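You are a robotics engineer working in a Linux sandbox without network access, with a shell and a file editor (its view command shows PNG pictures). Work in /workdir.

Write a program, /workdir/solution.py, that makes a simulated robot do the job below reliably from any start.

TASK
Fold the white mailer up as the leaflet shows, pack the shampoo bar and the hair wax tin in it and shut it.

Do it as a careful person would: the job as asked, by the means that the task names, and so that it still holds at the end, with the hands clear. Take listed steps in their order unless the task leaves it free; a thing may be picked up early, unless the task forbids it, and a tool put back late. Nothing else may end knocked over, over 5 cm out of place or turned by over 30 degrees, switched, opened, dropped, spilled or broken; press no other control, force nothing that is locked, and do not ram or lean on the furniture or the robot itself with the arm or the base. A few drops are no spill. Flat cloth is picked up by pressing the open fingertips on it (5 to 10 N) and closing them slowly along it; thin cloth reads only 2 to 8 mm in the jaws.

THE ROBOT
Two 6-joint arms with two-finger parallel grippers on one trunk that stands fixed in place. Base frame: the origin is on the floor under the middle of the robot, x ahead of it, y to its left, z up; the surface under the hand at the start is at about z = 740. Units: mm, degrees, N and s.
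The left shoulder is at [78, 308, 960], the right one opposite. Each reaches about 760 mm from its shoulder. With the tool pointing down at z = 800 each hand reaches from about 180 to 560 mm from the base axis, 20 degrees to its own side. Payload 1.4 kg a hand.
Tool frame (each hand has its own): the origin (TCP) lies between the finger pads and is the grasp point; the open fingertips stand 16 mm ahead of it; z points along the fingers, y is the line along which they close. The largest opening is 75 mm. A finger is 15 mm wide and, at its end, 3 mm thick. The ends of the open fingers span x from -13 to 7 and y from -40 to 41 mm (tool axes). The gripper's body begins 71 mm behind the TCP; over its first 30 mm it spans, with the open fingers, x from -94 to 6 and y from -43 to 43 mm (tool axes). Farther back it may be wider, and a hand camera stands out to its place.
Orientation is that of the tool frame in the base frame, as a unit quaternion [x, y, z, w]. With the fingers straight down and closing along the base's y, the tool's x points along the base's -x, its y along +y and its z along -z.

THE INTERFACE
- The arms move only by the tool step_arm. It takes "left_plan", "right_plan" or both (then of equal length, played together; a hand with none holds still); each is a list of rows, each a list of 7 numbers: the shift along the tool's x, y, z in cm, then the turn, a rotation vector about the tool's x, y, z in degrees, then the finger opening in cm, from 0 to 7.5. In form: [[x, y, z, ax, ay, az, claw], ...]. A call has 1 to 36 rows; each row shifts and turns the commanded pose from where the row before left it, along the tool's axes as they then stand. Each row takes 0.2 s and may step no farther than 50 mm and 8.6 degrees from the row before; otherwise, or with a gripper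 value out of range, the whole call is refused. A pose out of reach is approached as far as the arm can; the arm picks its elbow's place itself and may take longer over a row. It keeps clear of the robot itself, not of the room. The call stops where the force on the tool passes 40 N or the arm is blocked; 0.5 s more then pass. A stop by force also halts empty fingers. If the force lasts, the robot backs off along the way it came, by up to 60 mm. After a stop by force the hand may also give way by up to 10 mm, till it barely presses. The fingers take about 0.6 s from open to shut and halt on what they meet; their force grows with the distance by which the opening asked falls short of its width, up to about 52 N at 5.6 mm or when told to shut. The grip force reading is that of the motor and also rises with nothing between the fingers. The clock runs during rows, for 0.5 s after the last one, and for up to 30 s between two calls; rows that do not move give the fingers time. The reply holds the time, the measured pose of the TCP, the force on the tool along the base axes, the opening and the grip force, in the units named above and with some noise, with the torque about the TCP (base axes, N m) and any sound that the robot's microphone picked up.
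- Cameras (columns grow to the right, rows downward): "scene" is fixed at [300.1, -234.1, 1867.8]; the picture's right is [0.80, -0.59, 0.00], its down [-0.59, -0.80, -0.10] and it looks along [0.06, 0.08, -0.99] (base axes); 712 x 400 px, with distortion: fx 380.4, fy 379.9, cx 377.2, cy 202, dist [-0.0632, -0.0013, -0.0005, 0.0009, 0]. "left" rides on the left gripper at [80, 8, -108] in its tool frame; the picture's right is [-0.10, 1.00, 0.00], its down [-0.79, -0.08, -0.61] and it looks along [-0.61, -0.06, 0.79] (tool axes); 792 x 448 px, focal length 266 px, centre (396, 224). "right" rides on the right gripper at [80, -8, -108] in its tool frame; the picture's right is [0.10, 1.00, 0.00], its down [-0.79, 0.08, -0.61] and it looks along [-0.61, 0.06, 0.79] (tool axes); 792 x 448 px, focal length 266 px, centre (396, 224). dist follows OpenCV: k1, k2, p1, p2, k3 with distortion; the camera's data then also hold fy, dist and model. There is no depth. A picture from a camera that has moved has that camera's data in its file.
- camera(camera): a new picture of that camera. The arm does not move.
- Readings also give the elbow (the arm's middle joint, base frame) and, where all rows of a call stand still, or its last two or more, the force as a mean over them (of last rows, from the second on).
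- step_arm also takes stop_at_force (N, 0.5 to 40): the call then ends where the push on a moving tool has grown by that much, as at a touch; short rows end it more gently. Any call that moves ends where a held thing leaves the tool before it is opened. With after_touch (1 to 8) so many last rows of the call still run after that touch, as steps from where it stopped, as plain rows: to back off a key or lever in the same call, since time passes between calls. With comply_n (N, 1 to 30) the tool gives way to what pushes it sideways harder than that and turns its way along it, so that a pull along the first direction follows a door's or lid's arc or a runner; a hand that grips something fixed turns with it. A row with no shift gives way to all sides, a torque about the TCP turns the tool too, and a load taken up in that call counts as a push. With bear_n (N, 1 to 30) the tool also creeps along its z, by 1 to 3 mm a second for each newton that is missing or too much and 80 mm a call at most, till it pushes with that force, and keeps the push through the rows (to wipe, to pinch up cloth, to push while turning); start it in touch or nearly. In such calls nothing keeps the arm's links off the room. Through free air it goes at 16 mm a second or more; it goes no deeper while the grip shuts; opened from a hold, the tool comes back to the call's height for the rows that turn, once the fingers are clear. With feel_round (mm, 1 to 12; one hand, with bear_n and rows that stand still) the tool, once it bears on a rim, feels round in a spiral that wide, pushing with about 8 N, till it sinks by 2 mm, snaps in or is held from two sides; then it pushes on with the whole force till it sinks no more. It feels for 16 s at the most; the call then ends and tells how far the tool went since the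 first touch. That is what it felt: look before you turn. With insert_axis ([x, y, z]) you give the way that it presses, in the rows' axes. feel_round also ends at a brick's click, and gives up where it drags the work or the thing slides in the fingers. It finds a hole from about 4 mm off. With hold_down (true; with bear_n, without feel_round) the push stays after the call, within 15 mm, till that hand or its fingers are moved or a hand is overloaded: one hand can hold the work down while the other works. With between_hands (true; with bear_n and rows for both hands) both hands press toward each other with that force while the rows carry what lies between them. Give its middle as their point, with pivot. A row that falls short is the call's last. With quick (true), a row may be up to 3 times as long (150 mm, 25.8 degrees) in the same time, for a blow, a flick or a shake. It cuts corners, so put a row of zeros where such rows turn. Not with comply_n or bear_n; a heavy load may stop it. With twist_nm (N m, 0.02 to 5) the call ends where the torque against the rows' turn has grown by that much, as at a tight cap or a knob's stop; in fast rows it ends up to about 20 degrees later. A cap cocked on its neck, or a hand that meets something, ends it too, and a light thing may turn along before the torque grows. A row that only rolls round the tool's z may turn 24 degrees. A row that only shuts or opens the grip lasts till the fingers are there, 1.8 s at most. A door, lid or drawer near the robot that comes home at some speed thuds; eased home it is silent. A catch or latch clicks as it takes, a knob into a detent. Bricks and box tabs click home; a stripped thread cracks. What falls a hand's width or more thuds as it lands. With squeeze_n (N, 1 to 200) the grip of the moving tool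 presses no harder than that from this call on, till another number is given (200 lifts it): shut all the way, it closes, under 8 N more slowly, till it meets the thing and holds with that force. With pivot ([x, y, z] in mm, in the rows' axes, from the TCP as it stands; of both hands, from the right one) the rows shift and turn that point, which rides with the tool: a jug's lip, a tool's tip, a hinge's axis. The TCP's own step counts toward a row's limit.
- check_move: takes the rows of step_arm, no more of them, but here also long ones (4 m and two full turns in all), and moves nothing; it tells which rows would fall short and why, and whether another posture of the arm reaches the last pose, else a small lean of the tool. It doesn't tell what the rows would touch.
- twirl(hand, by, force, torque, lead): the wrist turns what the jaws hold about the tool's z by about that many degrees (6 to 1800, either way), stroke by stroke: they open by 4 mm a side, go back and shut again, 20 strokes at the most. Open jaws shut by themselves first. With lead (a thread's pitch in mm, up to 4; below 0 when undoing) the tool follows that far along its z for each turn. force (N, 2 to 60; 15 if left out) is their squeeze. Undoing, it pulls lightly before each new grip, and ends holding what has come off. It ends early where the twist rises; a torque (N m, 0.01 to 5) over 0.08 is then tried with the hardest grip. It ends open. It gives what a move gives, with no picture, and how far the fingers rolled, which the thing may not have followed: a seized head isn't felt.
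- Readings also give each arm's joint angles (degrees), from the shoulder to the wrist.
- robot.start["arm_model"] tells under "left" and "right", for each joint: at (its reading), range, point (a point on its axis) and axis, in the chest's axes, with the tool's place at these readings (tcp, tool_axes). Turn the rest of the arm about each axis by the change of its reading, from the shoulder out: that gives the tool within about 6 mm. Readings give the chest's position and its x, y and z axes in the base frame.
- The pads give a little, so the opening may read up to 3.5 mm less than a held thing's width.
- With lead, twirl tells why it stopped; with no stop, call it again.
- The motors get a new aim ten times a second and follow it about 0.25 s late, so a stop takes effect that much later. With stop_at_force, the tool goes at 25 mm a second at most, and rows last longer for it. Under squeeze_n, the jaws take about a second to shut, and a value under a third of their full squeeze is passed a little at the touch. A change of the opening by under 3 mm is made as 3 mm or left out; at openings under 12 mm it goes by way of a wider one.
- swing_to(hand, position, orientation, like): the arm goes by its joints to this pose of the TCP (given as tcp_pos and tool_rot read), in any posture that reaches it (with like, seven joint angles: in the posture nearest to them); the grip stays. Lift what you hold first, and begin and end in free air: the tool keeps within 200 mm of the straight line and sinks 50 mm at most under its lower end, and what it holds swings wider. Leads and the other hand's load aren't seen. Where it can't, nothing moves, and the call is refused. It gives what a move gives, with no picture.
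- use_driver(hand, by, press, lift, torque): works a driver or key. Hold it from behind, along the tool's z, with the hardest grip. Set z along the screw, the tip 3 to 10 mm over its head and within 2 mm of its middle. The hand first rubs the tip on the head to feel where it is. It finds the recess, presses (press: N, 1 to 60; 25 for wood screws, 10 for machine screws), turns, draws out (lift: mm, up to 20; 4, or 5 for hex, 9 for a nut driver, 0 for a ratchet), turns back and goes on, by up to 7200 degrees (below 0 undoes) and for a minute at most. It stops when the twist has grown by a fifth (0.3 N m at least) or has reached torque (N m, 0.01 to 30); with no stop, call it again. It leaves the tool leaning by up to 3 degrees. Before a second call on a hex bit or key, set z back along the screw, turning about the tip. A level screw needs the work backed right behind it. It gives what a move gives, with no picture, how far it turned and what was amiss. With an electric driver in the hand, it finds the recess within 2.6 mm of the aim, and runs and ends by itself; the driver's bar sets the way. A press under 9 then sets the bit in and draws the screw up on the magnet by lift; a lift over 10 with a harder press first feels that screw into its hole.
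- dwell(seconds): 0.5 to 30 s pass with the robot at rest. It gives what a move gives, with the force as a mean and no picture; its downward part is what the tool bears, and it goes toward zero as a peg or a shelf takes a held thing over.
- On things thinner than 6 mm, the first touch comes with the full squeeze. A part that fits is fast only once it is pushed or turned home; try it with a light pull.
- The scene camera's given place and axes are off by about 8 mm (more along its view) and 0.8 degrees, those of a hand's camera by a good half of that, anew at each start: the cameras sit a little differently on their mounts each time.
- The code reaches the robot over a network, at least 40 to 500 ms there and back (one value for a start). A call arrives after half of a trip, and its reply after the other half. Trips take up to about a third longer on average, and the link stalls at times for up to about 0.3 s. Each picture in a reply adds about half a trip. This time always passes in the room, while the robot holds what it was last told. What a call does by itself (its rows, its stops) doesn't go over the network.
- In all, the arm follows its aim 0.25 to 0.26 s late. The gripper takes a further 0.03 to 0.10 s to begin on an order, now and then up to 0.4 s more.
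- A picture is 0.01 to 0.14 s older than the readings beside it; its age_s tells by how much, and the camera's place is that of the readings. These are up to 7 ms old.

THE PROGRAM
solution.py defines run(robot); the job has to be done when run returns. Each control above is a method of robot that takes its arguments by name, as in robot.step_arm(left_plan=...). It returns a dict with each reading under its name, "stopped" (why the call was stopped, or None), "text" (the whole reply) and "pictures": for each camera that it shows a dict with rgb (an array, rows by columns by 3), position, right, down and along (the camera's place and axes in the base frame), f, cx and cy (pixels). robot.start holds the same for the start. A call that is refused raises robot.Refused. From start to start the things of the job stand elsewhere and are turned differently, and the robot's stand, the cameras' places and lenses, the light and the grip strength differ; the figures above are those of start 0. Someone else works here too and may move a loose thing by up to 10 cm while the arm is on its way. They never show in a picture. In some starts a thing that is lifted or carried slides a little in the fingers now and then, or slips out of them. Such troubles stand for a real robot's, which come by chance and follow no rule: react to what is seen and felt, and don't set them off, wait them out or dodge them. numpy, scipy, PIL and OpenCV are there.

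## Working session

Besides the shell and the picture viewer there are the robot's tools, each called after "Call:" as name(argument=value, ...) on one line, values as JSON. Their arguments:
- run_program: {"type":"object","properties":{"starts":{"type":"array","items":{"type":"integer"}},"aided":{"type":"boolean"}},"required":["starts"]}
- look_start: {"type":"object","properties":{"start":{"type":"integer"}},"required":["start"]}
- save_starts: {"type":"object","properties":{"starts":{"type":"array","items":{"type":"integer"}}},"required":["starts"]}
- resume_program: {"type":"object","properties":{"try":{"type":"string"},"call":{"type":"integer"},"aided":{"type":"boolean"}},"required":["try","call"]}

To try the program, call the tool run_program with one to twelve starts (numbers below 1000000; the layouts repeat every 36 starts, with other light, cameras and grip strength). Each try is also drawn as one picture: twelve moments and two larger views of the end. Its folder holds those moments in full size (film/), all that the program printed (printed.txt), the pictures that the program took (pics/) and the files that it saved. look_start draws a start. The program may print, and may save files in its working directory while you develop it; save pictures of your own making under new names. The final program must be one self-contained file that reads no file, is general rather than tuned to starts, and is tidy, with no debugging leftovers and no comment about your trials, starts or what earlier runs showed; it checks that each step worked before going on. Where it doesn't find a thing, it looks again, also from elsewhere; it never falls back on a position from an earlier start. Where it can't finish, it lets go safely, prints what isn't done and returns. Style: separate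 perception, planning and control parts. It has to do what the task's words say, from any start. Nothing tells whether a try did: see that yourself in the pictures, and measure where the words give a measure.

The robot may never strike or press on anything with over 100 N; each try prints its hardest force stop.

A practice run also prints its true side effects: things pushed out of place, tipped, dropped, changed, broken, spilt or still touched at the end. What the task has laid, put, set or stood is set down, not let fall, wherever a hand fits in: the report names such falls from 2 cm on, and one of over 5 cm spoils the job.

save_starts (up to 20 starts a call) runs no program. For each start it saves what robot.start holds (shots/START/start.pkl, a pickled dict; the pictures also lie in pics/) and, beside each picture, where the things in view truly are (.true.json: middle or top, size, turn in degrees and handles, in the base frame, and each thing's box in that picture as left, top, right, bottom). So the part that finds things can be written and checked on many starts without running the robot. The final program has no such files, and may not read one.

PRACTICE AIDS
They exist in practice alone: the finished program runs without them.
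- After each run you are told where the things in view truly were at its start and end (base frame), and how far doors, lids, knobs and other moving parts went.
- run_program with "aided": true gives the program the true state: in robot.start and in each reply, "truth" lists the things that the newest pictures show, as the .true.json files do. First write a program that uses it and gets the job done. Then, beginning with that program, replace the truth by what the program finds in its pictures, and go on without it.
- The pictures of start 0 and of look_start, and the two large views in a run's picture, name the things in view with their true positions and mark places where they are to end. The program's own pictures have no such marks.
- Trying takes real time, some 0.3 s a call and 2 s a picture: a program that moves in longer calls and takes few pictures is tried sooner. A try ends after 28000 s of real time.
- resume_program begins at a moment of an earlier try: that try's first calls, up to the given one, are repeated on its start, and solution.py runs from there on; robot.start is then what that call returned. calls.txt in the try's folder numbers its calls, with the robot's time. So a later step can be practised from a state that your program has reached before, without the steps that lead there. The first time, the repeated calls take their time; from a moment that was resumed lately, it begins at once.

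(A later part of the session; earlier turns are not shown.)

```bash
cd /workdir && cat dev/a_geom.py dev/b_percept.py
```

```text
"""Folds a roll-end mailer from its flat blank, packs two things in it and shuts it, with two arms."""
import contextlib
import copy
import re
from functools import partial

import cv2
import numpy as np
from scipy.spatial.transform import Rotation

HANDS = ('left', 'right')
CAMERAS = ('scene', *HANDS)
OTHER = {'left': 'right', 'right': 'left'}
SIDE = {'left': 1, 'right': -1}
X, Y, UP = np.eye(3)
TIP = np.array([3.0, 0.0, 16.0])


class Trouble(Exception):
    """Something did not go as planned."""


# ---------------------------------------------------------------- geometry

def unit(v):
    v = np.asarray(v, float)
    return v / np.linalg.norm(v)


def rotv(v):
    """Rotation matrix of a rotation vector (radians)."""
    x, y, z = v
    a = np.sqrt(x * x + y * y + z * z)
    if a < 1e-12:
        return np.eye(3)
    K = np.array([[0, -z, y], [z, 0, -x], [-y, x, 0]]) / a
    return np.eye(3) + np.sin(a) * K + (1 - np.cos(a)) * K @ K


def logr(R):
    """Rotation vector (radians) of a rotation matrix."""
    v = np.array([R[2, 1] - R[1, 2], R[0, 2] - R[2, 0], R[1, 0] - R[0, 1]]) / 2
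    s, c = np.linalg.norm(v), (np.trace(R) - 1) / 2
    if c < -0.9:
        return Rotation.from_matrix(R).as_rotvec()
    return v * (np.arctan2(s, c) / s if s > 1e-9 else 1.0)


def turn(axis, degrees):
    return rotv(unit(axis) * np.radians(degrees))


def frame(z, x):
    """Axes with z as given and x as near to the given one as can be."""
    z = unit(z)
    x = np.asarray(x, float)
    x = unit(x - z * (x @ z))
    return np.column_stack([x, np.cross(z, x), z])


def hom(R=None, t=None):
    T = np.eye(4)
    if R is not None:
        T[:3, :3] = R
    if t is not None:
        T[:3, 3] = t
    return T


def about(axis, degrees, point):
    """The turn about an axis through a point."""
    R = turn(axis, degrees)
    return hom(R, point - R @ point)


def inv(T):
    return hom(T[:3, :3].T, -T[:3, :3].T @ T[:3, 3])


def apply(T, points):
    return np.asarray(points, float) @ T[:3, :3].T + T[:3, 3]


def blend(A, B, u):
    """The pose at the fraction u of the way from A to B."""
    return hom(A[:3, :3] @ rotv(u * logr(A[:3, :3].T @ B[:3, :3])), A[:3, 3] + u * (B[:3, 3] - A[:3, 3]))


def apart(A, B):
    """Distance (mm) and angle (degrees) between two poses."""
    return np.linalg.norm(A[:3, 3] - B[:3, 3]), np.degrees(np.linalg.norm(logr(A[:3, :3].T @ B[:3, :3])))


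def wrap(degrees):
    return (degrees + 180) % 360 - 180


def yaw_of(T):
    return np.degrees(np.arctan2(T[1, 0], T[0, 0]))


def inside(outline, xy):
    """Which of the points lie in the polygon."""
    P = np.asarray(outline, float)
    Q = np.roll(P, -1, 0)
    x, y = xy[..., 0, None], xy[..., 1, None]
    dy = np.where(Q[:, 1] == P[:, 1], 1e-9, Q[:, 1] - P[:, 1])
    crossed = ((P[:, 1] > y) != (Q[:, 1] > y)) & (x < P[:, 0] + (y - P[:, 1]) * (Q[:, 0] - P[:, 0]) / dy)
    return crossed.sum(-1) % 2 == 1


# ---------------------------------------------------------------- the mailer
# Its frame: origin in the middle of the floor panel, x to its right, y toward the lid, z up.

CARD = 3.0
TABLE = 740.0


def level_pose(x, y, yaw):
    return hom(turn(UP, yaw), [x, y, TABLE])


def mirror(points):
    return [(-x, y) for x, y in points][::-1]


def arc(cx, cy, r, first, last, n=5):
    return [(cx + r * np.cos(a), cy + r * np.sin(a)) for a in np.radians(np.linspace(first, last, n))]


def panel_table():
    """name -> (parent, a point of its crease, direction away from the crease, outline), on the flat blank."""
    tuck = [(67.5, 212)] + arc(50.5, 248.7, 17, 0, 90)
    ear = [(80, 54.8), (124, 54.8), (127.3, 58), (127.3, 95.3), (103, 108.7), (80, 110.5)]
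    table = {
        'floor': (None, (0, 0), (0, 1), [(83.2, -51.5), (83.2, 51.5), (-83.2, 51.5), (-83.2, -51.5)]),
        'front': ('floor', (0, -51.5), (0, -1),
                  [(-80, -51.5), (-80, -112)] + arc(0, -112, 9.5, 180, 0) + [(80, -112), (80, -51.5)]),
        'back': ('floor', (0, 51.5), (0, 1), [(80, 51.5), (80, 112.5), (-80, 112.5), (-80, 51.5)]),
        'lid': ('back', (0, 112.5), (0, 1), [(72.1, 112.5), (72.1, 212), (-72.1, 212), (-72.1, 112.5)]),
        'tuck': ('lid', (0, 212), (0, 1), tuck + mirror(tuck)),
    }
    sides = {
        'outer': ('floor', 83.2, [(83.2, -53), (144.3, -53), (144.3, 53), (83.2, 53)]),
        'top': ('outer', 144.3, [(144.3, -49), (151.1, -49), (151.1, 49), (144.3, 49)]),
        'inner': ('top', 151.1, [(151.1, -49), (209.8, -46), (209.8, 46), (151.1, 49)]),
        'backear': ('back', 80, ear),
        'frontear': ('front', 80, [(x, -y) for x, y in ear][::-1]),
        'wing': ('lid', 72.1, [(72.1, 114.5), (85, 117.8), (97, 124.5), (110, 137.5), (123.5, 156),
                               (123.5, 187.5), (72.1, 204)]),
    }
    for tag, s in (('R', 1), ('L', -1)):
        for name, (parent, x, outline) in sides.items():
            table[name + tag] = (parent + tag if parent in sides else parent, (s * x, 0), (s, 0),
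                                 outline if s > 0 else mirror(outline))
    return table


PANELS = panel_table()
NAMES = list(PANELS)
FOLDS = NAMES[1:]


def panel_poses(angles):
    """Pose of each panel in the mailer's frame, for crease angles in degrees."""
    poses = {'floor': np.eye(4)}
    for name in FOLDS:
        parent, point, out, _ = PANELS[name]
        R = turn((out[1], -out[0], 0), angles.get(name, 0))
        c = np.array([*point, 0.0])
        poses[name] = poses[parent] @ hom(R, c - R @ c)
    return poses


def carried_by(name):
    """The panel and all that hang on it."""
    return [name] + [m for child in FOLDS if PANELS[child][0] == name for m in carried_by(child)]


# ---------------------------------------------------------------- the arms

def slab(x0, x1, y0, y1, z):
    return [(x, y, z) for x in (x0, x1) for y in (y0, y1)]


def hand_hulls(hand, opening):
    """Corners of convex pieces that make up a hand, in its tool frame."""
    cuts = [slab(-1, 7, 0, 1.6, 16), slab(-21, 7, 0, 6, -10), slab(-40, 7, 0, 16, -32),
            slab(-62, 7, 0, 23, -47), slab(-90, 7, 0, 23, -53), slab(-90, 7, 0, 23, -70)]
    hulls = [(np.array(a + b) + [0, opening / 2, 0]) * [1, s, 1] for s in (1, -1) for a, b in zip(cuts, cuts[1:])]
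    hulls.append(np.array(slab(-94, 7, -43, 43, -62) + slab(-94, 7, -43, 43, -95)))
    hulls.append(np.array([(x, y, z) for x, y in arc(-44, 0, 33, 0, 315, 8) for z in (-95, -200)]))
    y = 8 if hand == 'left' else -8
    hulls.append(np.array(slab(-15, 80, y - 7, y + 7, -112) + slab(-15, 80, y - 7, y + 7, -128)))
    hulls.append(np.array(slab(72, 104, y - 15, y + 15, -102) + slab(72, 104, y - 15, y + 15, -134)))
    return [h.astype(float) for h in hulls]


def camera_mount(hand):
    s = 1 if hand == 'left' else -1
    return hom(frame([-0.6092, -0.0596 * s, 0.7908], [-0.0974 * s, 0.9952, 0]), [79.8, 7.8 * s, -108.2])


class Chain:
    """Kinematics of one arm; angles in radians, without the joint that does not move."""
    MOVING = [0, 1, 3, 4, 5, 6]
    STRETCHED = np.radians(22)

    def __init__(self, start, hand):
        model = start['arm_model'][hand]
        chest = np.array(start['chest position'], float)
        self.at = np.radians(model['at'])[self.MOVING]
        self.limits = np.radians(model['range'])[self.MOVING]
        self.limits[2, 0] = self.STRETCHED
        self.points = np.array(model['point'])[self.MOVING] + chest
        self.axes = np.array([unit(a) for a in np.array(model['axis'])[self.MOVING]])
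        x, _, z = model['tool_axes']
        self.tool = hom(frame(z, x), np.array(model['tcp']) + chest)

    def links(self, q):
        """Pose of the tool, and a point and the direction of each joint's axis."""
        R, t = np.eye(3), np.zeros(3)
        points, axes = np.empty((6, 3)), np.empty((6, 3))
        for i in range(6):
            points[i], axes[i] = R @ self.points[i] + t, R @ self.axes[i]
            R = R @ rotv(self.axes[i] * (q[i] - self.at[i]))
            t = points[i] - R @ self.points[i]
        return hom(R, t) @ self.tool, points, axes

    def forward(self, q):
        return self.links(q)[0]

    def jacobian(self, q):
        T, points, axes = self.links(q)
        return np.vstack([np.cross(axes, T[:3, 3] - points).T, axes.T])

    def solve(self, goal, q, steps=40):
        """Joint angles for a pose, from a guess, and what is left of the error (mm)."""
        for _ in range(steps):
            T, points, axes = self.links(q)
            e = np.r_[goal[:3, 3] - T[:3, 3], 200 * logr(goal[:3, :3] @ T[:3, :3].T)]
            if e @ e < 0.01:
                break
            J = np.vstack([np.cross(axes, T[:3, 3] - points).T, 200 * axes.T])
            dq = np.linalg.solve(J.T @ J + 25 * np.eye(6), J.T @ e)
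            q = np.clip(q + dq * min(1, 0.3 / np.abs(dq).max()), *self.limits.T)
        return q, np.linalg.norm(e)

    def rods(self, q):
        """Wrist and forearm as rods with round ends: both ends and the radius."""
        _, points, axes = self.links(q)
        motor = points[4] + 15 * axes[4]
        return [(points[4], motor + 10 * axes[4], 36), (motor, points[3], 32), (points[3], points[2], 36)]

    def margin(self, q):
        """Degrees that are left to the nearest joint limit."""
        return np.degrees(min((q - self.limits[:, 0]).min(), (self.limits[:, 1] - q).min()))


class Reading:
    """What a reply tells about one arm."""

    def __init__(self, reply, hand):
        self.pose = hom(Rotation.from_quat(reply[hand + '_tool_rot']).as_matrix(), reply[hand + '_tcp_pos'])
        self.q = np.radians(reply[hand + '_joint angles'])[Chain.MOVING]
        self.opening = float(reply[hand + '_gripper_width'])
        self.force = np.array(reply[hand + '_force'], float)


# ---------------------------------------------------------------- perception

def ramp(value, none, full):
    """Goes from 0 to 1 between two values."""
    return np.clip((value - none) / (full - none), 0, 1)


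class View:
    """One picture, with its lens and the arms' readings at that time. Colours are kept as logarithms."""

    def __init__(self, name, picture, readings):
        self.name, self.readings = name, readings
        self.nominal = hom(frame(picture['along'], picture['right']), picture['position'])
        self.f = np.array([picture['f'], picture.get('fy', picture['f'])], float)
        self.c = np.array([picture['cx'], picture['cy']], float) - 0.5
        self.dist = picture.get('dist')
        self.rgb = cv2.GaussianBlur(np.asarray(picture['rgb'], np.float32), (0, 0), 0.7)
        red, green, blue = np.log(self.rgb + 4).transpose(2, 0, 1)
        self.shade, self.cool, self.green = (green + blue) / 2, blue - red, green - (red + blue) / 2

    def wood_tint(self):
        """The tint of the table, which is the warmest of the large things in view."""
        wood = np.abs(self.cool - np.percentile(self.cool, 8) - 0.03) < 0.07
        return np.median(self.cool[wood]), np.median(self.green[wood])

    def balance(self, tint):
        """Counts the colours from those of the table."""
        self.cool, self.green = self.cool - tint[0], self.green - tint[1]
        wood = np.abs(self.cool) < 0.08
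        self.shade = self.shade - (np.median(self.shade[wood]) if wood.mean() > 0.05 else np.median(self.shade) - 0.1)

    def pixels(self, points):
        """Pixels of points that are given in the camera's frame."""
        xy = points[..., :2] / np.maximum(points[..., 2:], 1.0)
        if self.dist is not None:
            k1, k2, p1, p2, k3 = self.dist
            x, y = xy[..., 0], xy[..., 1]
            r2 = np.minimum(x * x + y * y, 2.5)
            s = 1 + r2 * (k1 + r2 * (k2 + r2 * k3))
            xy = np.stack([x * s + 2 * p1 * x * y + p2 * (r2 + 2 * x * x),
                           y * s + p1 * (r2 + 2 * y * y) + 2 * p2 * x * y], -1)
        return xy * self.f + self.c

    def within(self, uv, margin=3):
        h, w = self.shade.shape
        u, v = uv[..., 0], uv[..., 1]
        return (u > margin) & (u < w - 1 - margin) & (v > margin) & (v < h - 1 - margin)

    @staticmethod
    def sample(image, uv):
        grid = np.clip(uv, -1e4, 1e4).astype(np.float32).reshape(-1, uv.shape[-2], 2)
        values = cv2.remap(image, grid[..., 0], grid[..., 1], cv2.INTER_LINEAR, borderMode=cv2.BORDER_REPLICATE)
        return values.reshape(uv.shape[:-1] + image.shape[2:])


def find_fingertip(view, uv, up):
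    """Pixel of the end of a dark finger that points along 'up' and is expected at uv, or None."""
    side = np.array([-up[1], up[0]])
    a, b = np.arange(-40, 28, 0.25), np.arange(-30, 30.1, 0.25)
    grey = view.sample(view.rgb.max(2), uv + a[:, None, None] * up + b[None, :, None] * side)
    dark = np.percentile(grey[a < -26], 8)
    if np.percentile(grey[a > 14], 10) < 1.6 * dark + 10:
        return None
    labels = cv2.connectedComponents((grey < (dark + np.percentile(grey[a > 0], 35)) / 2).astype(np.uint8))[1]
    root = labels[np.searchsorted(a, -30)]
    if not root.any():
        return None
    finger = labels == np.bincount(root[root > 0]).argmax()
    width = finger.sum(1) * 0.25
    end = np.nonzero(width > 1.5)[0].max()
    if a[end] > 24 or end < 40 or width[end - 16] > 14:
        return None
    last = finger[end - 10:end - 2]
    return uv + a[end] * up + (last * b).sum() / last.sum() * side


def edge_samples(step=5.0):
    """Points along the panels' borders: place, outward direction, panel, and the panel across a crease or -1."""
    rows = []
    for name, (parent, _, _, outline) in PANELS.items():
        corners = np.array(outline, float)
        joined = [m for m in NAMES if m == parent or PANELS[m][0] == name]
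        for a, b in zip(corners, np.roll(corners, -1, 0)):
            d = unit(b - a)
            out = np.array([d[1], -d[0]])
            n = max(1, round(np.linalg.norm(b - a) / step))
            for u in (np.arange(n) + 0.5) / n:
                p = a + u * (b - a)
                across = [NAMES.index(m) for m in joined if inside(PANELS[m][3], p + 0.5 * out)]
                rows.append([*p, 0, *out, 0, NAMES.index(name), across[0] if across else -1])
    rows = np.array(rows)
    return rows[:, :3], rows[:, 3:6], rows[:, 6].astype(int), rows[:, 7].astype(int)


EDGE_AT, EDGE_OUT, EDGE_PANEL, EDGE_ACROSS = edge_samples()
MOVES_WITH = np.array([[m in carried_by(f) for f in FOLDS] for m in NAMES])


def first_panel(poses, eye, points, skip):
    """For rays from the eye through the points: where each first meets a panel (1 at the point), else inf."""
    nearest = np.full(len(points), np.inf)
    for i, name in enumerate(NAMES):
        back = inv(poses[i])
        e, d = apply(back, eye), (points - eye) @ back[:3, :3].T
        t = (np.copysign(CARD / 2, e[2]) - e[2]) / np.where(np.abs(d[:, 2]) < 1e-9, 1e-9, d[:, 2])
        hit = (t > 0) & (skip != i) & inside(PANELS[name][3], e[:2] + t[:, None] * d[:, :2])
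        nearest = np.where(hit, np.minimum(nearest, t), nearest)
    return nearest

< truncated lines 379-409 >
        free = first_panel(poses, eye, world[k] - np.minimum(1, 3 / np.linalg.norm(lean, axis=1))[:, None] * lean, own)
        beyond = first_panel(poses, eye, world[k] + 1.5 * lean, own)
        seen = free > 1 - 2.0 / distance[k]
        core = cut[k] & (-(out[k] * ray[k]).sum(1) * CARD * view.f[0] / distance[k] > 1.2)
        clear = np.isinf(beyond)
        level = np.abs(beyond - 1) * distance[k] < 2.0
        use = seen & (clear | ((beyond > 1) & ~level))
        k = k[use]
        self.index, self.panel = k, EDGE_PANEL[k]
        self.world, self.local, self.uv, self.n = world[k], seen_at[k], uv[k], n[k]
        self.core, self.facing = core[use], normal[k, 2]

    def evidence(self, view, reach):
        """Offsets across the edges (px), and how much each looks like the border of white card."""
        s = np.arange(-reach - 3, reach + 3.1, 0.5)
        line = self.uv[:, None] + s[None, :, None] * self.n[:, None]
        shade, cool = view.sample(view.shade, line), view.sample(view.cool, line)
        darker, warmer = (c[:, 4:-8] - c[:, 8:-4] for c in (shade, cool))
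        within = [(c[:, :-12] + c[:, 2:-10]) / 2 for c in (shade, cool)]
        white = np.interp(self.facing, [-0.4, 0.2], [0.0, 0.17])[:, None]
        card = ramp(within[0], -1.25, -0.95) * ramp(within[1], white - 0.09, white) * ramp(within[1], 0.55, 0.42)
        darker = np.where(darker > 0, darker, np.where(self.core[:, None], 0, 0.6 * darker))
        return s[6:-6], card * np.hypot(darker, 1.3 * np.maximum(warmer, 0)) * view.within(line[:, 6:-6], 1)

    def peaks(self, view, reach):
        """As evidence, but only where it is strongest along the line, and from 0 to 1."""
        s, strength = self.evidence(view, reach)
        peak = np.zeros(strength.shape, bool)
        peak[:, 1:-1] = (strength[:, 1:-1] >= strength[:, :-2]) & (strength[:, 1:-1] > strength[:, 2:])
        return s, strength, peak * ramp(strength, 0.035, 0.2)

    def match(self, view, reach):
        """For each edge point: the offset of the edge in the picture (px), and whether there is one."""
        s, strength, peaks = self.peaks(view, reach)
        score = peaks * np.exp(-0.5 * (s / (0.7 * reach)) ** 2)
        i, k = np.arange(len(score)), np.clip(score.argmax(1), 1, len(s) - 2)
        a, b, c = strength[i, k - 1], strength[i, k], strength[i, k + 1]
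        return s[k] + 0.5 * np.clip(0.5 * (a - c) / np.minimum(a - 2 * b + c, -1e-6), -1, 1), peaks[i, k] > 0.1

    def search(self, view, moves, directions, now):
        """The deviation, in units of its spread, that puts most edge points on edges; 'moves' turns it into px."""
        spread = np.linalg.norm(moves, axis=1)
        s, _, peaks = self.peaks(view, int(np.clip(3 * np.percentile(spread, 97), 6, 60)))
        rows, best = np.arange(len(peaks)), now
        for blur in [b for b in (12, 6, 3) if b < 1.5 * np.median(spread)] + [1.5]:
            gain = cv2.GaussianBlur(cv2.dilate(np.sqrt(peaks).astype(np.float32), np.ones((1, int(blur) * 2 + 1))), (0, 1), blur)
            gain[:, [0, -1]] = 0
            for u in [*directions, *directions]:
                along = moves @ u
                n = int(min(7 * np.abs(along).max() / blur, 60))
                tried = best + np.linspace(-3.5, 3.5, 2 * n + 1)[:, None] * u * (n > 0)
                k = np.clip(np.round(2 * ((tried - now) @ moves.T - s[0])), 0, len(s) - 1).astype(int)
                best = tried[(gain[rows, k].sum(1) - 0.5 * (tried ** 2).sum(1)).argmax()]
        return best


class Fit:
    """For each edge point that should be in view: its panel, and whether it was found."""

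    def __init__(self, panels=(), found=()):
        self.panels, self.found = np.array(panels, int), np.array(found, bool)

    def __add__(self, other):
        return Fit(np.r_[self.panels, other.panels], np.r_[self.found, other.found])

    def of(self, panel):
        """The part that tells about one crease."""
        moved = np.isin(self.panels, [NAMES.index(name) for name in carried_by(panel)])
        return Fit(self.panels[moved], self.found[moved])

    def score(self):
        return self.found.sum() - 1.3 * (~self.found).sum()

    def confirms(self, share):
        return len(self.found) >= 10 and self.found.mean() >= share

    def denies(self, share):
        return len(self.found) >= 10 and self.found.mean() < share


class Belief:
    """Joint estimate of the arms' and cameras' errors, the mailer's pose and its crease angles."""
    ARM = np.r_[np.radians([0.5, 0.5, 0.7, 2.5, 2.0, 3.0] + [0.4] * 6 + [0.7] * 4), 8, 8, 3,
                np.radians([0.45] * 3), 3, 3, 6]
    SCENE = np.r_[np.radians([0.8] * 3), 8, 8, 16]
    WANDER = np.r_[np.radians([0.04] * 3 + [0.1] * 3), 0.3, 0.3, 0.3]
    JITTER = np.r_[np.radians([0.15] * 3), 0.6, 0.6, 0.6]
    PART = {'left': slice(0, 25), 'right': slice(25, 50), 'scene': slice(50, 56)}
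    BOX, ANGLES = slice(56, 62), slice(62, 62 + len(FOLDS))
    TIP_CORNER = np.array([6.0, 0.8, 15.0])

    def __init__(self, chains):
        self.chains = chains
        box = np.r_[1, 1, 0.5, 0.001, 0.001, 0.01]
        self.P = np.diag(np.r_[self.ARM, self.ARM, self.SCENE, box, [0.1] * len(FOLDS)] ** 2)
        self.x = np.zeros(len(self.P))
        self.x[self.BOX][2] = TABLE + CARD / 2

    def tool(self, hand, pose, q, x=None):
        """Where a hand truly is when it reads this pose and these joint angles."""
        e, chain = (self.x if x is None else x)[self.PART[hand]], self.chains[hand]
        T, points, axes = chain.links(q)
        dq = e[:6] + e[6:12] * (q - np.radians([0, 45, 90, 45, 90, 0]))
        dq[1:5] += e[12:16] * np.cross(axes, T[:3, 3] - points)[1:5, 2] / 300
        return hom(t=e[16:19]) @ chain.forward(q + dq) @ inv(T) @ pose

    def reading_for(self, hand, goal, q):
        """The pose that a hand has to read to be truly at the goal, its joint angles, and the shortfall."""
        pose = goal
        for _ in range(3):
            q, short = self.chains[hand].solve(pose, q)
            pose = inv(self.tool(hand, np.eye(4), q)) @ goal
        q, short = self.chains[hand].solve(pose, q)
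        return pose, q, short

    def mount(self, name, x):
        e = x[self.PART[name]][-6:]
        return hom(rotv(e[:3]), e[3:])

    def camera(self, view, x=None):
        x = self.x if x is None else x
        if view.name == 'scene':
            return view.nominal @ self.mount('scene', x)
        reading = view.readings[view.name]
        return self.tool(view.name, reading.pose, reading.q, x) @ camera_mount(view.name) @ self.mount(view.name, x)

    def box(self, x=None):
        b = (self.x if x is None else x)[self.BOX]
        return hom(rotv([b[3], b[4], 0]) @ rotv([0, 0, b[5]]), b[:3])

    def angles(self, x=None):
        return dict(zip(FOLDS, (self.x if x is None else x)[self.ANGLES]))

    def copy(self):
        twin = copy.copy(self)
        twin.x, twin.P = self.x.copy(), self.P.copy()
        return twin

    def frame(self):
        """The mailer's frame, with z counted from the table."""
        x, y, _, _, _, yaw = self.x[self.BOX]
        return level_pose(x, y, np.degrees(yaw))

    def loosen(self, sigma, sigma_yaw, sigma_angles=0.0):
        i = np.r_[self.BOX.start + np.array([0, 1, 5]), self.ANGLES]
        self.P[i, i] += np.r_[sigma, sigma, np.radians(sigma_yaw), [sigma_angles] * len(FOLDS)] ** 2
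        return self

    def move_box(self, pose, sigma, sigma_yaw):
        self.x[self.BOX.start + np.array([0, 1, 5])] = pose[0, 3], pose[1, 3], np.radians(yaw_of(pose))
        return self.loosen(sigma, sigma_yaw)

    def expect(self, sigma, **angles):
        for name, value in angles.items():
            i = self.ANGLES.start + FOLDS.index(name)
            self.P[i, :] = self.P[:, i] = 0
            self.x[i], self.P[i, i] = value, sigma ** 2
        return self

    def wander(self, hand):
        """Allows for an arm's errors not being quite the same in each posture."""
        i = self.PART[hand].start + np.r_[0:6, 16:19]
        self.P[i, i] += self.WANDER ** 2

    def correct(self, J, residual, sigma):
        gain = self.P @ J.T @ np.linalg.inv(J @ self.P @ J.T + sigma ** 2 * np.eye(len(J)))
        self.x = self.x + gain @ residual
        self.P = self.P - gain @ J @ self.P
        self.P = (self.P + self.P.T) / 2

    def derivative(self, function, part):
        """Numeric derivative of a function of the state, for one part of the state."""
        at = function(self.x)
        J = np.zeros((len(at), len(self.x)))
        for i in range(part.start, part.stop):
            x = self.x.copy()
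            x[i] += 1e-4
            J[:, i] = (function(x) - at) / 1e-4
        return at, J

    def see_fingertips(self, view):
        """Ties a hand's camera to its open fingertips; tells whether both were found."""
        hand = view.name
        tips = np.array([(self.TIP_CORNER + [0, view.readings[hand].opening / 2, 0]) * [1, s, 1] for s in (-1, 1)])

        def project(x, points=tips):
            return view.pixels(apply(inv(camera_mount(hand) @ self.mount(hand, x)), points)).ravel()

        ends, roots = project(self.x).reshape(2, 2), project(self.x, tips - [0, 0, 16]).reshape(2, 2)
        found = [find_fingertip(view, e, unit(e - r)) for e, r in zip(ends, roots)]
        if found[0] is None or found[1] is None:
            return False
        at, J = self.derivative(project, self.PART[hand])
        residual = np.concatenate(found) - at
        if residual @ np.linalg.solve(J @ self.P @ J.T + np.eye(4), residual) > 25:
            return False
        self.correct(J, residual, 0.5)
        return True

    def robot_depth(self, view, camera):
        """For each pixel the distance of the nearest piece of a hand or forearm, with some room round it."""
        depth = np.full(view.shade.shape, 1e6, np.float32)
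        pieces = []
        for hand, reading in view.readings.items():
            T = inv(camera) @ self.tool(hand, reading.pose, reading.q)
            hulls = hand_hulls(hand, reading.opening)
            pieces += [apply(T, h) for h in (hulls[:-2] if hand == view.name else hulls)]
            if hand != view.name:
                joints = apply(inv(camera), self.chains[hand].links(reading.q)[1])
                ball = 45 * np.array([[1, 0, 0], [0, 1, 0], [0.7, 0.7, 0], [0.7, -0.7, 0]])
                ball = np.vstack([ball, -ball])
                pieces += [np.vstack([a + ball, b + ball]) for a, b in zip(joints[1:], joints[2:])]
        for piece in sorted(pieces, key=lambda p: -np.linalg.norm(p, axis=1).min()):
            ahead = piece[piece[:, 2] > 15]
            if len(ahead) > 2:
                hull = cv2.convexHull(np.clip(view.pixels(ahead), -5e3, 5e3).astype(np.int32))
                cv2.fillConvexPoly(depth, hull, float(np.linalg.norm(piece, axis=1).min()))
        return cv2.erode(depth, np.ones((9, 9), np.uint8))

    def edge_jacobians(self, view, camera, edges, x):
        """How the edge points move across their edges with the camera's pose and with the mailer's state."""
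        g = np.stack([((view.pixels(edges.local + 0.1 * d) - edges.uv) * edges.n).sum(1) * 10 for d in np.eye(3)], 1)
        by_camera = -np.hstack([np.cross(edges.local, g), g])
        g = g @ camera[:3, :3].T
        by_state = np.zeros((len(g), len(x)))
        by_state[:, self.BOX] = np.hstack([g, np.cross(edges.world - x[self.BOX][:3], g)])
        for j, name in enumerate(FOLDS):
            _, point, out, _ = PANELS[name]
            T = edges.poses[j + 1]
            swing = np.cross(T[:3, :3] @ [out[1], -out[0], 0], edges.world - apply(T, [*point, 0]))
            by_state[:, self.ANGLES.start + j] = np.radians((swing * g).sum(1)) * MOVES_WITH[edges.panel, j]
        return by_camera, by_state

    def see_mailer(self, view, searches=2):
        """Fits the mailer's edges in a picture, and learns from that if enough of them are found."""
        n = len(self.x)
        base = self.camera(view)

        def shift(x):
            D = inv(base) @ self.camera(view, x)
            return np.r_[logr(D[:3, :3]), D[:3, 3]]

        link = self.derivative(shift, self.PART[view.name])[1]
        root = np.diag(np.r_[np.zeros(n), self.JITTER])
        root[:n, :n] = np.linalg.cholesky(self.P)
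        loose = np.vstack([root[self.ANGLES], root[self.BOX][[0, 1, 5]]])
        deviation = np.zeros(n + 6)
        for reach in [0] * searches + [4, 3, 3]:
            z = np.r_[self.x, np.zeros(6)] + root @ deviation
            camera = self.camera(view, z[:n]) @ hom(rotv(z[n:n + 3]), z[n + 3:])
            edges = Outline(view, camera, self.box(z[:n]), self.angles(z[:n]), self.robot_depth(view, camera))
            if len(edges.index) < 12:
                return Fit()
            by_camera, by_state = self.edge_jacobians(view, camera, edges, z[:n])
            moves = np.hstack([by_state + by_camera @ link, by_camera]) @ root
            if not reach:
                directions = [*np.linalg.svd(moves, full_matrices=False)[2][:10], *map(unit, loose)]
                deviation = edges.search(view, moves, directions, deviation)
                continue
            offset, found = edges.match(view, reach)
            step = np.zeros(n + 6)
            for scale in (2.0, 1.4, 1.0, 0.8, 0.7):
                w = found / (1 + ((offset - moves @ step) / scale) ** 2) ** 2
                information = np.eye(n + 6) + (moves * w[:, None]).T @ moves
                step = np.linalg.solve(information, (moves * w[:, None]).T @ offset - deviation)
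            deviation = deviation + step
        fit = Fit(edges.panel, found & (np.abs(offset - moves @ step) < 1.5))
        if fit.confirms(0.55):
            self.x = self.x + (root @ deviation)[:n]
            self.P = (root @ np.linalg.solve(information, root.T))[:n, :n]
            self.P = (self.P + self.P.T) / 2
        return fit

    def see(self, views, searches=2):
        return sum((self.see_mailer(view, searches) for view in views), Fit())

    def take_best(self, views, guesses, enough=2.0):
        """Becomes the guess that fits the views best, or the first that fits well enough."""
        best = None
        for guess in guesses:
            fit = guess.see(views, 3)
            if best is None or fit.score() > best.score():
                best, self.x, self.P = fit, guess.x, guess.P
            if best.confirms(enough):
                break
        return best

    def otherwise_bent(self, panel):
        """Guesses for a crease that is not as it was thought to be."""
        return (self.copy().expect(7, **{panel: angle}) for angle in range(0, 131, 16))

    def elsewhere(self):
        """Guesses for a mailer that is not where it was thought to be, the nearest first."""
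        yield self.copy().loosen(10, 4, 3)
        for yaw in (0, 25, -25):
            for x, y in [(0, 0)] + arc(0, 0, 70, 0, 300, 6):
                yield self.copy().move_box(self.frame() @ hom(turn(UP, yaw), [x, y, 0]), 25, 8).loosen(0, 0, 2)
```

```bash
cd /workdir && sed -n 105,145p dev/b_percept.py && cat dev/b_survey.py dev/c_plan.py
```

```text
        e, d = apply(back, eye), (points - eye) @ back[:3, :3].T
        t = (np.copysign(CARD / 2, e[2]) - e[2]) / np.where(np.abs(d[:, 2]) < 1e-9, 1e-9, d[:, 2])
        hit = (t > 0) & (skip != i) & inside(PANELS[name][3], e[:2] + t[:, None] * d[:, :2])
        nearest = np.where(hit, np.minimum(nearest, t), nearest)
    return nearest


class Outline:
    """The mailer's edges as a camera should see them."""

    def __init__(self, view, camera, box, angles, hidden):
        local = panel_poses(angles)
        self.poses = poses = np.array([box @ local[n] for n in NAMES])
        eye = camera[:3, 3]
        R, t = poses[EDGE_PANEL, :3, :3], poses[EDGE_PANEL, :3, 3]
        height = ((eye - poses[:, :3, 3]) * poses[:, :3, 2]).sum(1)
        face = np.sign(height)
        normal = R[:, :, 2] * face[EDGE_PANEL, None]
        world = np.einsum('nij,nj->ni', R, EDGE_AT) + t + normal * CARD / 2
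        out = np.einsum('nij,nj->ni', R, EDGE_OUT)
        ray = world - eye
        distance = np.linalg.norm(ray, axis=1)
        ray /= distance[:, None]
        to_camera = inv(camera)
        seen_at = apply(to_camera, world)
        uv = view.pixels(seen_at)
        tangent = view.pixels(apply(to_camera, world + 0.5 * np.cross(normal, out))) - uv
        n = tangent[:, ::-1] * [1, -1] / (np.linalg.norm(tangent, axis=1, keepdims=True) + 1e-9)
        spread = ((view.pixels(apply(to_camera, world + 0.5 * out)) - uv) * n).sum(1) * 2
        n *= np.sign(spread)[:, None]
        cut = EDGE_ACROSS < 0
        keep = (seen_at[:, 2] > 25) & view.within(uv) & (np.abs(spread) > 0.12) & ((normal * ray).sum(1) < -0.15)
        keep &= cut | (face[EDGE_ACROSS] != face[EDGE_PANEL])
        keep &= view.sample(hidden, uv) > distance
        k = np.nonzero(keep)[0]
        own = EDGE_PANEL[k]
        lean = (3.0 / np.abs(spread[k]))[:, None] * out[k]
        free = first_panel(poses, eye, world[k] - np.minimum(1, 3 / np.linalg.norm(lean, axis=1))[:, None] * lean, own)
        beyond = first_panel(poses, eye, world[k] + 1.5 * lean, own)
        seen = free > 1 - 2.0 / distance[k]
        core = cut[k] & (-(out[k] * ray[k]).sum(1) * CARD * view.f[0] / distance[k] > 1.2)


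class Sight:
    """A view together with where its camera is thought to be."""

    def __init__(self, view, belief):
        self.view, self.camera = view, belief.camera(view)
        self.hidden = belief.robot_depth(view, self.camera)

    def project(self, points):
        """Pixels of points, and whether the camera has them in plain view."""
        local = apply(inv(self.camera), points)
        uv = self.view.pixels(local)
        free = self.view.sample(self.hidden, uv) > np.linalg.norm(local, axis=-1)
        return uv, free & self.view.within(uv) & (local[..., 2] > 25) & (np.abs(local[..., :2]).max(-1) < 1.6 * local[..., 2])


class TableMap:
    """What a camera shows of the plane of the table, as seen from above."""
    STEP = 6.0
    XS, YS = np.arange(60, 900, STEP), np.arange(-720, 720, STEP)

    def __init__(self, sight):
        self.grid = np.stack(np.meshgrid(self.XS, self.YS, [TABLE], indexing='ij'), -1)[:, :, 0]
        uv, self.seen = sight.project(self.grid)
        cool, shade = (sight.view.sample(image, uv) for image in (sight.view.cool, sight.view.shade))
        grey = np.clip((cool - 0.06) / 0.12, 0, 1)
        self.wood = (self.seen * (1 - grey)).astype(np.float32)
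        self.card = (self.seen * grey * np.clip((shade + 0.35) / 0.35, 0, 1)).astype(np.float32)

    @classmethod
    def blank(cls, yaw, size=48):
        """The flat blank as a stencil, with the middle of its floor panel in the middle."""
        stencil = np.zeros((2 * size + 1, 2 * size + 1), np.uint8)
        for *_, outline in PANELS.values():
            corners = np.array(outline) @ turn(UP, yaw)[:2, :2].T / cls.STEP + size
            cv2.fillPoly(stencil, [np.round(16 * corners[:, ::-1]).astype(np.int32)], 1, shift=4)
        return stencil

    def find_blank(self):
        """How well the flat blank fits at best (up to 2), and its x, y and yaw there."""
        within = 2 * self.card - self.seen.astype(np.float32)
        fits = []
        for yaw in range(0, 360, 4):
            stencil = self.blank(yaw)
            core = cv2.erode(stencil, np.ones((3, 3), np.uint8))
            ring = cv2.dilate(stencil, np.ones((7, 7), np.uint8)) - stencil
            score = sum(cv2.filter2D(image, -1, part.astype(np.float32) / part.sum(), borderType=cv2.BORDER_CONSTANT)
                        for image, part in ((within, core), (self.wood - self.card, ring)))
            i, j = np.unravel_index(score.argmax(), score.shape)
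            fits.append((score[i, j], self.XS[i], self.YS[j], yaw))
        return max(fits)


def free_table(table_map, box):
    """From where to where, along x, the middle of the table is free but for the flat blank."""
    grid = table_map.grid
    local = apply(inv(box), grid)[..., :2]
    blank = np.any([inside(outline, local) for *_, outline in PANELS.values()], 0)
    counted = (np.abs(grid[..., 1]) < 400) & (cv2.dilate(blank.astype(np.uint8), np.ones((7, 7), np.uint8)) == 0)
    wood, card, seen = (share * counted for share in (table_map.wood, table_map.card, table_map.seen))
    table = (wood.sum(1) > 0.6 * seen.sum(1)) & (seen.sum(1) > 10)
    white = cv2.erode((card > 0.6 * seen).astype(np.uint8), np.ones((1, 7), np.uint8))
    xs = TableMap.XS
    return xs[np.argmax(table)], xs[(white.any(1) & (xs > 520)) | (xs > 800)][0]


class Thing:
    """A thing to be packed, known by its size and by the colour of some of its faces."""
    WIDTH = 52.0

    def __init__(self, name, height, tint, faces, circular):
        self.name, self.height, self.tint, self.faces, self.circular = name, height, tint, faces, circular
        self.yaws = [0] if circular else range(0, 360, 15)
        self.headings = range(0, 360, 30 if circular else 180)

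    def blobs(self, sight, ground):
        """The places on the table, or on another level, where this colour is seen, the largest first."""
        xs, ys = np.arange(170, 720, 3.0), np.arange(-660, 660, 3.0)
        grid = np.stack(np.meshgrid(xs, ys, [ground + self.height], indexing='ij'), -1)[:, :, 0]
        uv, seen = sight.project(grid)
        mask = (sight.view.sample(self.tint(sight.view), uv) > 0.5) & seen
        mask = cv2.morphologyEx(mask.astype(np.uint8), cv2.MORPH_CLOSE, np.ones((5, 5), np.uint8))
        _, _, stats, middles = cv2.connectedComponentsWithStats(mask)
        found = [(area, xs[0] + 3 * i, ys[0] + 3 * j) for area, (j, i) in zip(stats[1:, 4], middles[1:]) if 30 < area < 900]
        return [place for _, *place in sorted(found, reverse=True)[:3]]

    def overlap(self, sight, pose, window, colour, free):
        """How well the coloured faces at this pose cover the colour in a window of the picture (0 to 1)."""
        drawn = np.zeros(colour.shape, np.uint8)
        eye = apply(inv(pose), sight.camera[:3, 3])
        for corners, normal in self.faces:
            if (eye - corners[0]) @ normal > 0:
                uv = sight.view.pixels(apply(inv(sight.camera) @ pose, corners))
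                cv2.fillConvexPoly(drawn, np.round(16 * window(uv)).astype(np.int32), 1, shift=4)
        both = (drawn * colour).sum()
        return both / (colour.sum() + np.count_nonzero(drawn & free) - both + 0.3 * np.count_nonzero(drawn > free) + 1)

    def fit(self, sight, place, ground):
        """The best overlap near a place, and x, y and yaw for it."""
        around = np.array([[*place, ground + self.height / 2]]) + 70 * np.array([X, -X, Y, -Y, X + Y, X - Y, Y - X, -X - Y]) * 0.8
        uv = sight.project(around)[0]
        corner, scale = uv.min(0), np.ptp(uv, axis=0) / 120
        grid = corner + scale * np.mgrid[:120, :120][::-1].transpose(1, 2, 0)
        free = (sight.view.within(grid) & (sight.view.sample(sight.hidden, grid) > 1e5)).astype(np.uint8)
        colour = cv2.morphologyEx(sight.view.sample(self.tint(sight.view), grid), cv2.MORPH_CLOSE, np.ones((7, 7))) * free

        def score(guess):
            pose = hom(turn(UP, guess[2]), [*guess[:2], ground])
            return self.overlap(sight, pose, lambda uv: (uv - corner) / scale, colour, free)

        def climb(guess, steps):
            best = score(guess)
            for step in steps:
                moves = step * np.vstack([np.eye(3), -np.eye(3)]) * [1, 1, 0 if self.circular else 1.5]
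                while (better := max((score(guess + m), tuple(guess + m)) for m in moves))[0] > best:
                    best, guess = better[0], np.array(better[1])
            return best, tuple(guess)

        starts = [np.array([*(place - turn(UP, yaw)[:2, 1] * aside), yaw]) for yaw in self.yaws for aside in (0, 14)]
        starts = sorted((climb(guess, [6]) for guess in sorted(starts, key=score)[-10:]), reverse=True)[:3]
        return max(climb(np.array(guess), [3, 1.5, 0.7]) for _, guess in starts)

    def find(self, sight, ground=TABLE):
        """How well the thing fits at best in a view (0 to 1), and its x, y and yaw there."""
        return max([self.fit(sight, np.array(place), ground) for place in self.blobs(sight, ground)] + [(0.0, (0, 0, 0))])


def bar_faces(length=39.0, width=26.0, height=20.0, band=15.0):
    """The green of the bar's carton: its sides, and a band on its top."""
    corners = np.array([(length, -width, 0), (length, width, 0), (-length, width, 0), (-length, -width, 0)])
    sides = [(np.array([a, b, b + height * UP, a + height * UP]), a + b) for a, b in zip(corners, np.roll(corners, -1, 0))]
    top = np.array([(length, width - band, height), (length, width, height), (-length, width, height), (-length, width - band, height)])
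    return sides + [(top, UP)]


BAR = Thing('shampoo bar', 20.0, lambda view: np.clip((view.green - 0.15) / 0.3, 0, 1), bar_faces(), False)
TIN = Thing('hair wax tin', 18.0,
            lambda view: np.clip((view.cool - 0.25) / 0.2, 0, 1) * np.clip((view.green + 0.03) / 0.06, 0, 1),
            [(np.array([(x, y, 18.0) for x, y in arc(0, 0, 23.5, 0, 340, 18)]), UP)], True)

# ---------------------------------------------------------------- planning
# Aims are made in the mailer's frame, with z counted from the table.

class Aim:
    """Where a hand is to be, how wide, and the load that it is to put on what it touches (N, N mm at the TCP)."""

    def __init__(self, pose, opening, load=None):
        self.pose, self.opening = pose, opening
        self.load = np.zeros(6) if load is None else load

    def toward(self, other, u):
        return Aim(blend(self.pose, other.pose, u), self.opening + u * (other.opening - self.opening),
                   self.load + u * (other.load - self.load))

    def shifted(self, by):
        return Aim(hom(t=by) @ self.pose, self.opening, self.load)

    def backed(self, distance):
        """Drawn back along the fingers, without load."""
        return Aim(self.pose @ hom(t=[0, 0, -distance]), self.opening)

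    def opened(self, opening):
        return Aim(self.pose, opening, self.load)

    def pushing(self, force, tip=TIP):
        return Aim(self.pose, self.opening, np.r_[force, np.cross(self.pose[:3, :3] @ tip, force)])

    def within(self, T):
        """This aim, given in the frame T, in the frame that T is given in."""
        return Aim(T @ self.pose, self.opening, (self.load.reshape(2, 3) @ T[:3, :3].T).ravel())


def tip_at(R, point, opening=0.0, tip=TIP):
    """The aim that puts a point of the hand, turned by R, at a place."""
    return Aim(hom(R, np.asarray(point, float) - R @ np.asarray(tip, float)), opening)


def leaning(toward, degrees):
    """Direction of fingers that point down and lean with their tips toward a level direction."""
    a = np.radians(degrees)
    return unit([*toward[:2], 0]) * np.sin(a) - UP * np.cos(a)


def hand_axes(toward, degrees, camera):
    """Tool axes for fingers that lean with their tips toward a level direction, the camera on the given side."""
    return frame(leaning(toward, degrees), camera)


def from_side(out, lean, swing=0.0, roll=0.0):
    """Tool axes for a hand that leans out to a side with its camera below, then swung toward the lid and rolled."""
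    return turn(UP, out[0] * swing) @ hand_axes(-out, lean, out) @ turn(UP, out[0] * roll)


def finger_tip(R, opening, side):
    """The end of the finger that lies toward a side, in the tool frame."""
    return TIP + [0, np.copysign(opening / 2, R[:, 1] @ side), 0]


def on_panel(name, point, angles):
    """Where a point of the flat blank (z from the card's middle) comes to lie, with z from the table."""
    return apply(panel_poses(angles)[name], point) + UP * CARD / 2


def panel_axes(name, angles):
    """The directions away from a panel's crease and out of its inner face."""
    R = panel_poses(angles)[name][:3, :3]
    return R @ [*PANELS[name][2], 0], R[:, 2]


class Stroke:
    """The way of a fingertip that pushes a panel round its crease from outside."""
    STANDOFF = 3.0

    def __init__(self, panel, radius, offset, axes, angles, yielding=lambda angle: {}):
        """The tip is 'radius' from the crease and 'offset' along it. For each angle 'axes' gives the tool's
        axes and 'yielding' the angles of other creases that give way."""
        self.panel, self.radius, self.axes, self.angles, self.yielding = panel, radius, axes, dict(angles), yielding
        _, point, out, _ = PANELS[panel]
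        self.hinge = np.array([*point, 0.0]) + offset * np.abs([out[1], out[0], 0])
        self.point = self.hinge + radius * np.array([*out, 0]) - UP * self.STANDOFF

    def state(self, angle):
        return {**self.angles, **self.yielding(angle), self.panel: angle}

    def aim(self, angle, moment=0.0):
        state = self.state(angle)
        aim = tip_at(self.axes(angle), on_panel(self.panel, self.point, state))
        return aim.pushing(panel_axes(self.panel, state)[1] * moment / self.radius)

    def aims(self, first, last, first_moment=0.0, last_moment=0.0):
        n = int(abs(last - first) / 8) + 2
        return [self.aim(*v) for v in np.linspace([first, first_moment], [last, last_moment], n)[1:]]

    def angle_at(self, tip, near):
        """The panel's angle, somewhere near the given one, when the fingertip is at this place."""
        out, normal = panel_axes(self.panel, self.state(near))
        arm = tip - on_panel(self.panel, self.hinge, self.state(near))
        return near + np.degrees(np.arctan2(arm @ normal, arm @ out) + self.STANDOFF / self.radius)


def outward(chain, point):
    """The level direction and the distance from an arm's base to a point."""
    way = np.array([*(np.asarray(point)[:2] - chain.points[0, :2]), 0])
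    return unit(way), np.linalg.norm(way)


def from_above(chain, point, opening=0.0, lean=0.0, tilt=0.0, spin=0.0):
    """An easy aim for a point of the base frame: the farther it is, the more the fingers lean outward."""
    out, far = outward(chain, point)
    R = hand_axes(out, np.clip((far - 400) / 4 + lean, -20, 38), -out)
    return tip_at(turn(out, tilt) @ R @ turn(UP, spin), point, opening)


def overlook(chain, hand, target, short, height, lean=0.0, tilt=0.0, spin=0.0):
    """An aim from which a hand's camera sees a place on the table."""
    out, far = outward(chain, target)
    point = chain.points[0] * [1, 1, 0] + out * np.clip(far - short, 290, 490) + (TABLE + height) * UP
    return from_above(chain, point, 75, lean, SIDE[hand] * tilt, SIDE[hand] * spin)


def room_for(chain, hand, poses):
    """For poses that follow one another: the degrees left to a joint's end, or 0 where it can't be."""
    out = outward(chain, poses[0][:3, 3])[0]
    q = np.radians([0, 30, 90, 60, 90, 0])
    q[0] = np.arctan2(out[1], out[0]) * np.sign(chain.axes[0, 2])
    q[5] = np.clip(-logr(chain.forward(q)[:3, :3].T @ poses[0][:3, :3])[2], *chain.limits[5])
    body, rooms = np.vstack(hand_hulls(hand, 0)[-3:]), []
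    for pose in poses:
        q, short = chain.solve(pose, q)
        x, _, z = apply(pose, body).T
        rooms.append(0 if short > 1 or ((x < 195) & (z < 960)).any() else chain.margin(q))
    return np.array(rooms)


BLANK_MIDDLE = np.array([0.0, 50.0, 0.0])
PRESS_POINTS = np.array([(s * x, y, CARD) for s in (1, -1) for x, y in
                         [(180, 0), (115, 0), (100, 82), (100, -80), (40, -82), (95, 165), (35, 238), (35, 160)]])


def blank_between(now, goal, u):
    """The mailer's frame part way to a goal, turning about the middle of the blank."""
    return blend(now @ hom(t=BLANK_MIDDLE), goal @ hom(t=BLANK_MIDDLE), u) @ hom(t=-BLANK_MIDDLE)


def plan_drag(chains, now, goal, near_edge):
    """The frames through which two fingertips can slide the flat blank toward a goal, and each hand's track."""
    frames = [blank_between(now, goal, u) for u in np.linspace(0, 1, 11)]
    tracks = np.stack([apply(T, PRESS_POINTS) for T in frames], 1)
    rooms, arms = {}, {}
    for hand, chain in chains.items():
        rooms[hand] = np.array([room_for(chain, hand, [from_above(chain, p).pose for p in track]) for track in tracks])
        rooms[hand] *= tracks[..., 0] > near_edge + 25
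        out = np.array([[outward(chain, p)[0] for p in track] for track in tracks])
        arms[hand] = tracks[:, :, None] + out[:, :, None] * np.array([-200, -150, -100, -50, 0, 45, 90])[:, None]
    options = []
    for i, j in np.ndindex(len(tracks), len(tracks)):
        gap = np.linalg.norm(arms['left'][i][:, :, None] - arms['right'][j][:, None], axis=-1).min((1, 2))
        span = np.linalg.norm(PRESS_POINTS[i] - PRESS_POINTS[j])
        room = np.minimum(rooms['left'][i], rooms['right'][j])
        n = np.cumprod((room > 9) & (gap > 130) & (tracks[i, :, 1] - tracks[j, :, 1] > 90) & (span > 180)).sum()
        options.append((n + min(room[:n].min(), 25) / 100 + min(span, 320) / 1000 if n else 0, n, i, j))
    _, n, i, j = max(options)
    if n < 2:
        raise Trouble('the blank is out of reach')
    return frames[:n], {'left': tracks[i, :n], 'right': tracks[j, :n]}


def grip_at(place, heading, lean, tilt=0.0, ground=TABLE):
    """The grip across a thing that lies on the table, with the fingers leaning toward a heading (degrees)."""
    along = turn(UP, heading)[:, 0]
    return tip_at(turn(along, tilt) @ hand_axes(along, lean, -along), [*place[:2], ground + 5], 75)


def plan_grip(chain, hand, thing, place, leans, spot=None):
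    """The heading, lean and tilt that leave the arm most room at a thing, and at a spot to put it; or None."""
    options = []
    for heading in place[2] + np.array(thing.headings):
        for lean in leans:
            for tilt in (0, 8, -8):
                grip = grip_at(place, heading, lean, tilt)
                room = room_for(chain, hand, [grip.backed(55).pose, grip.pose, grip.shifted(25 * UP).pose]).min()
                if spot is not None and room > 6:
                    room = min(room, room_for(chain, hand, [grip_at(spot, 0, lean, tilt).pose])[0])
                if room > 6:
                    options.append((min(room, 25) - abs(tilt) - abs(lean - 20) / 10, heading, lean, tilt))
                    break
    return max(options)[1:] if options else None
```

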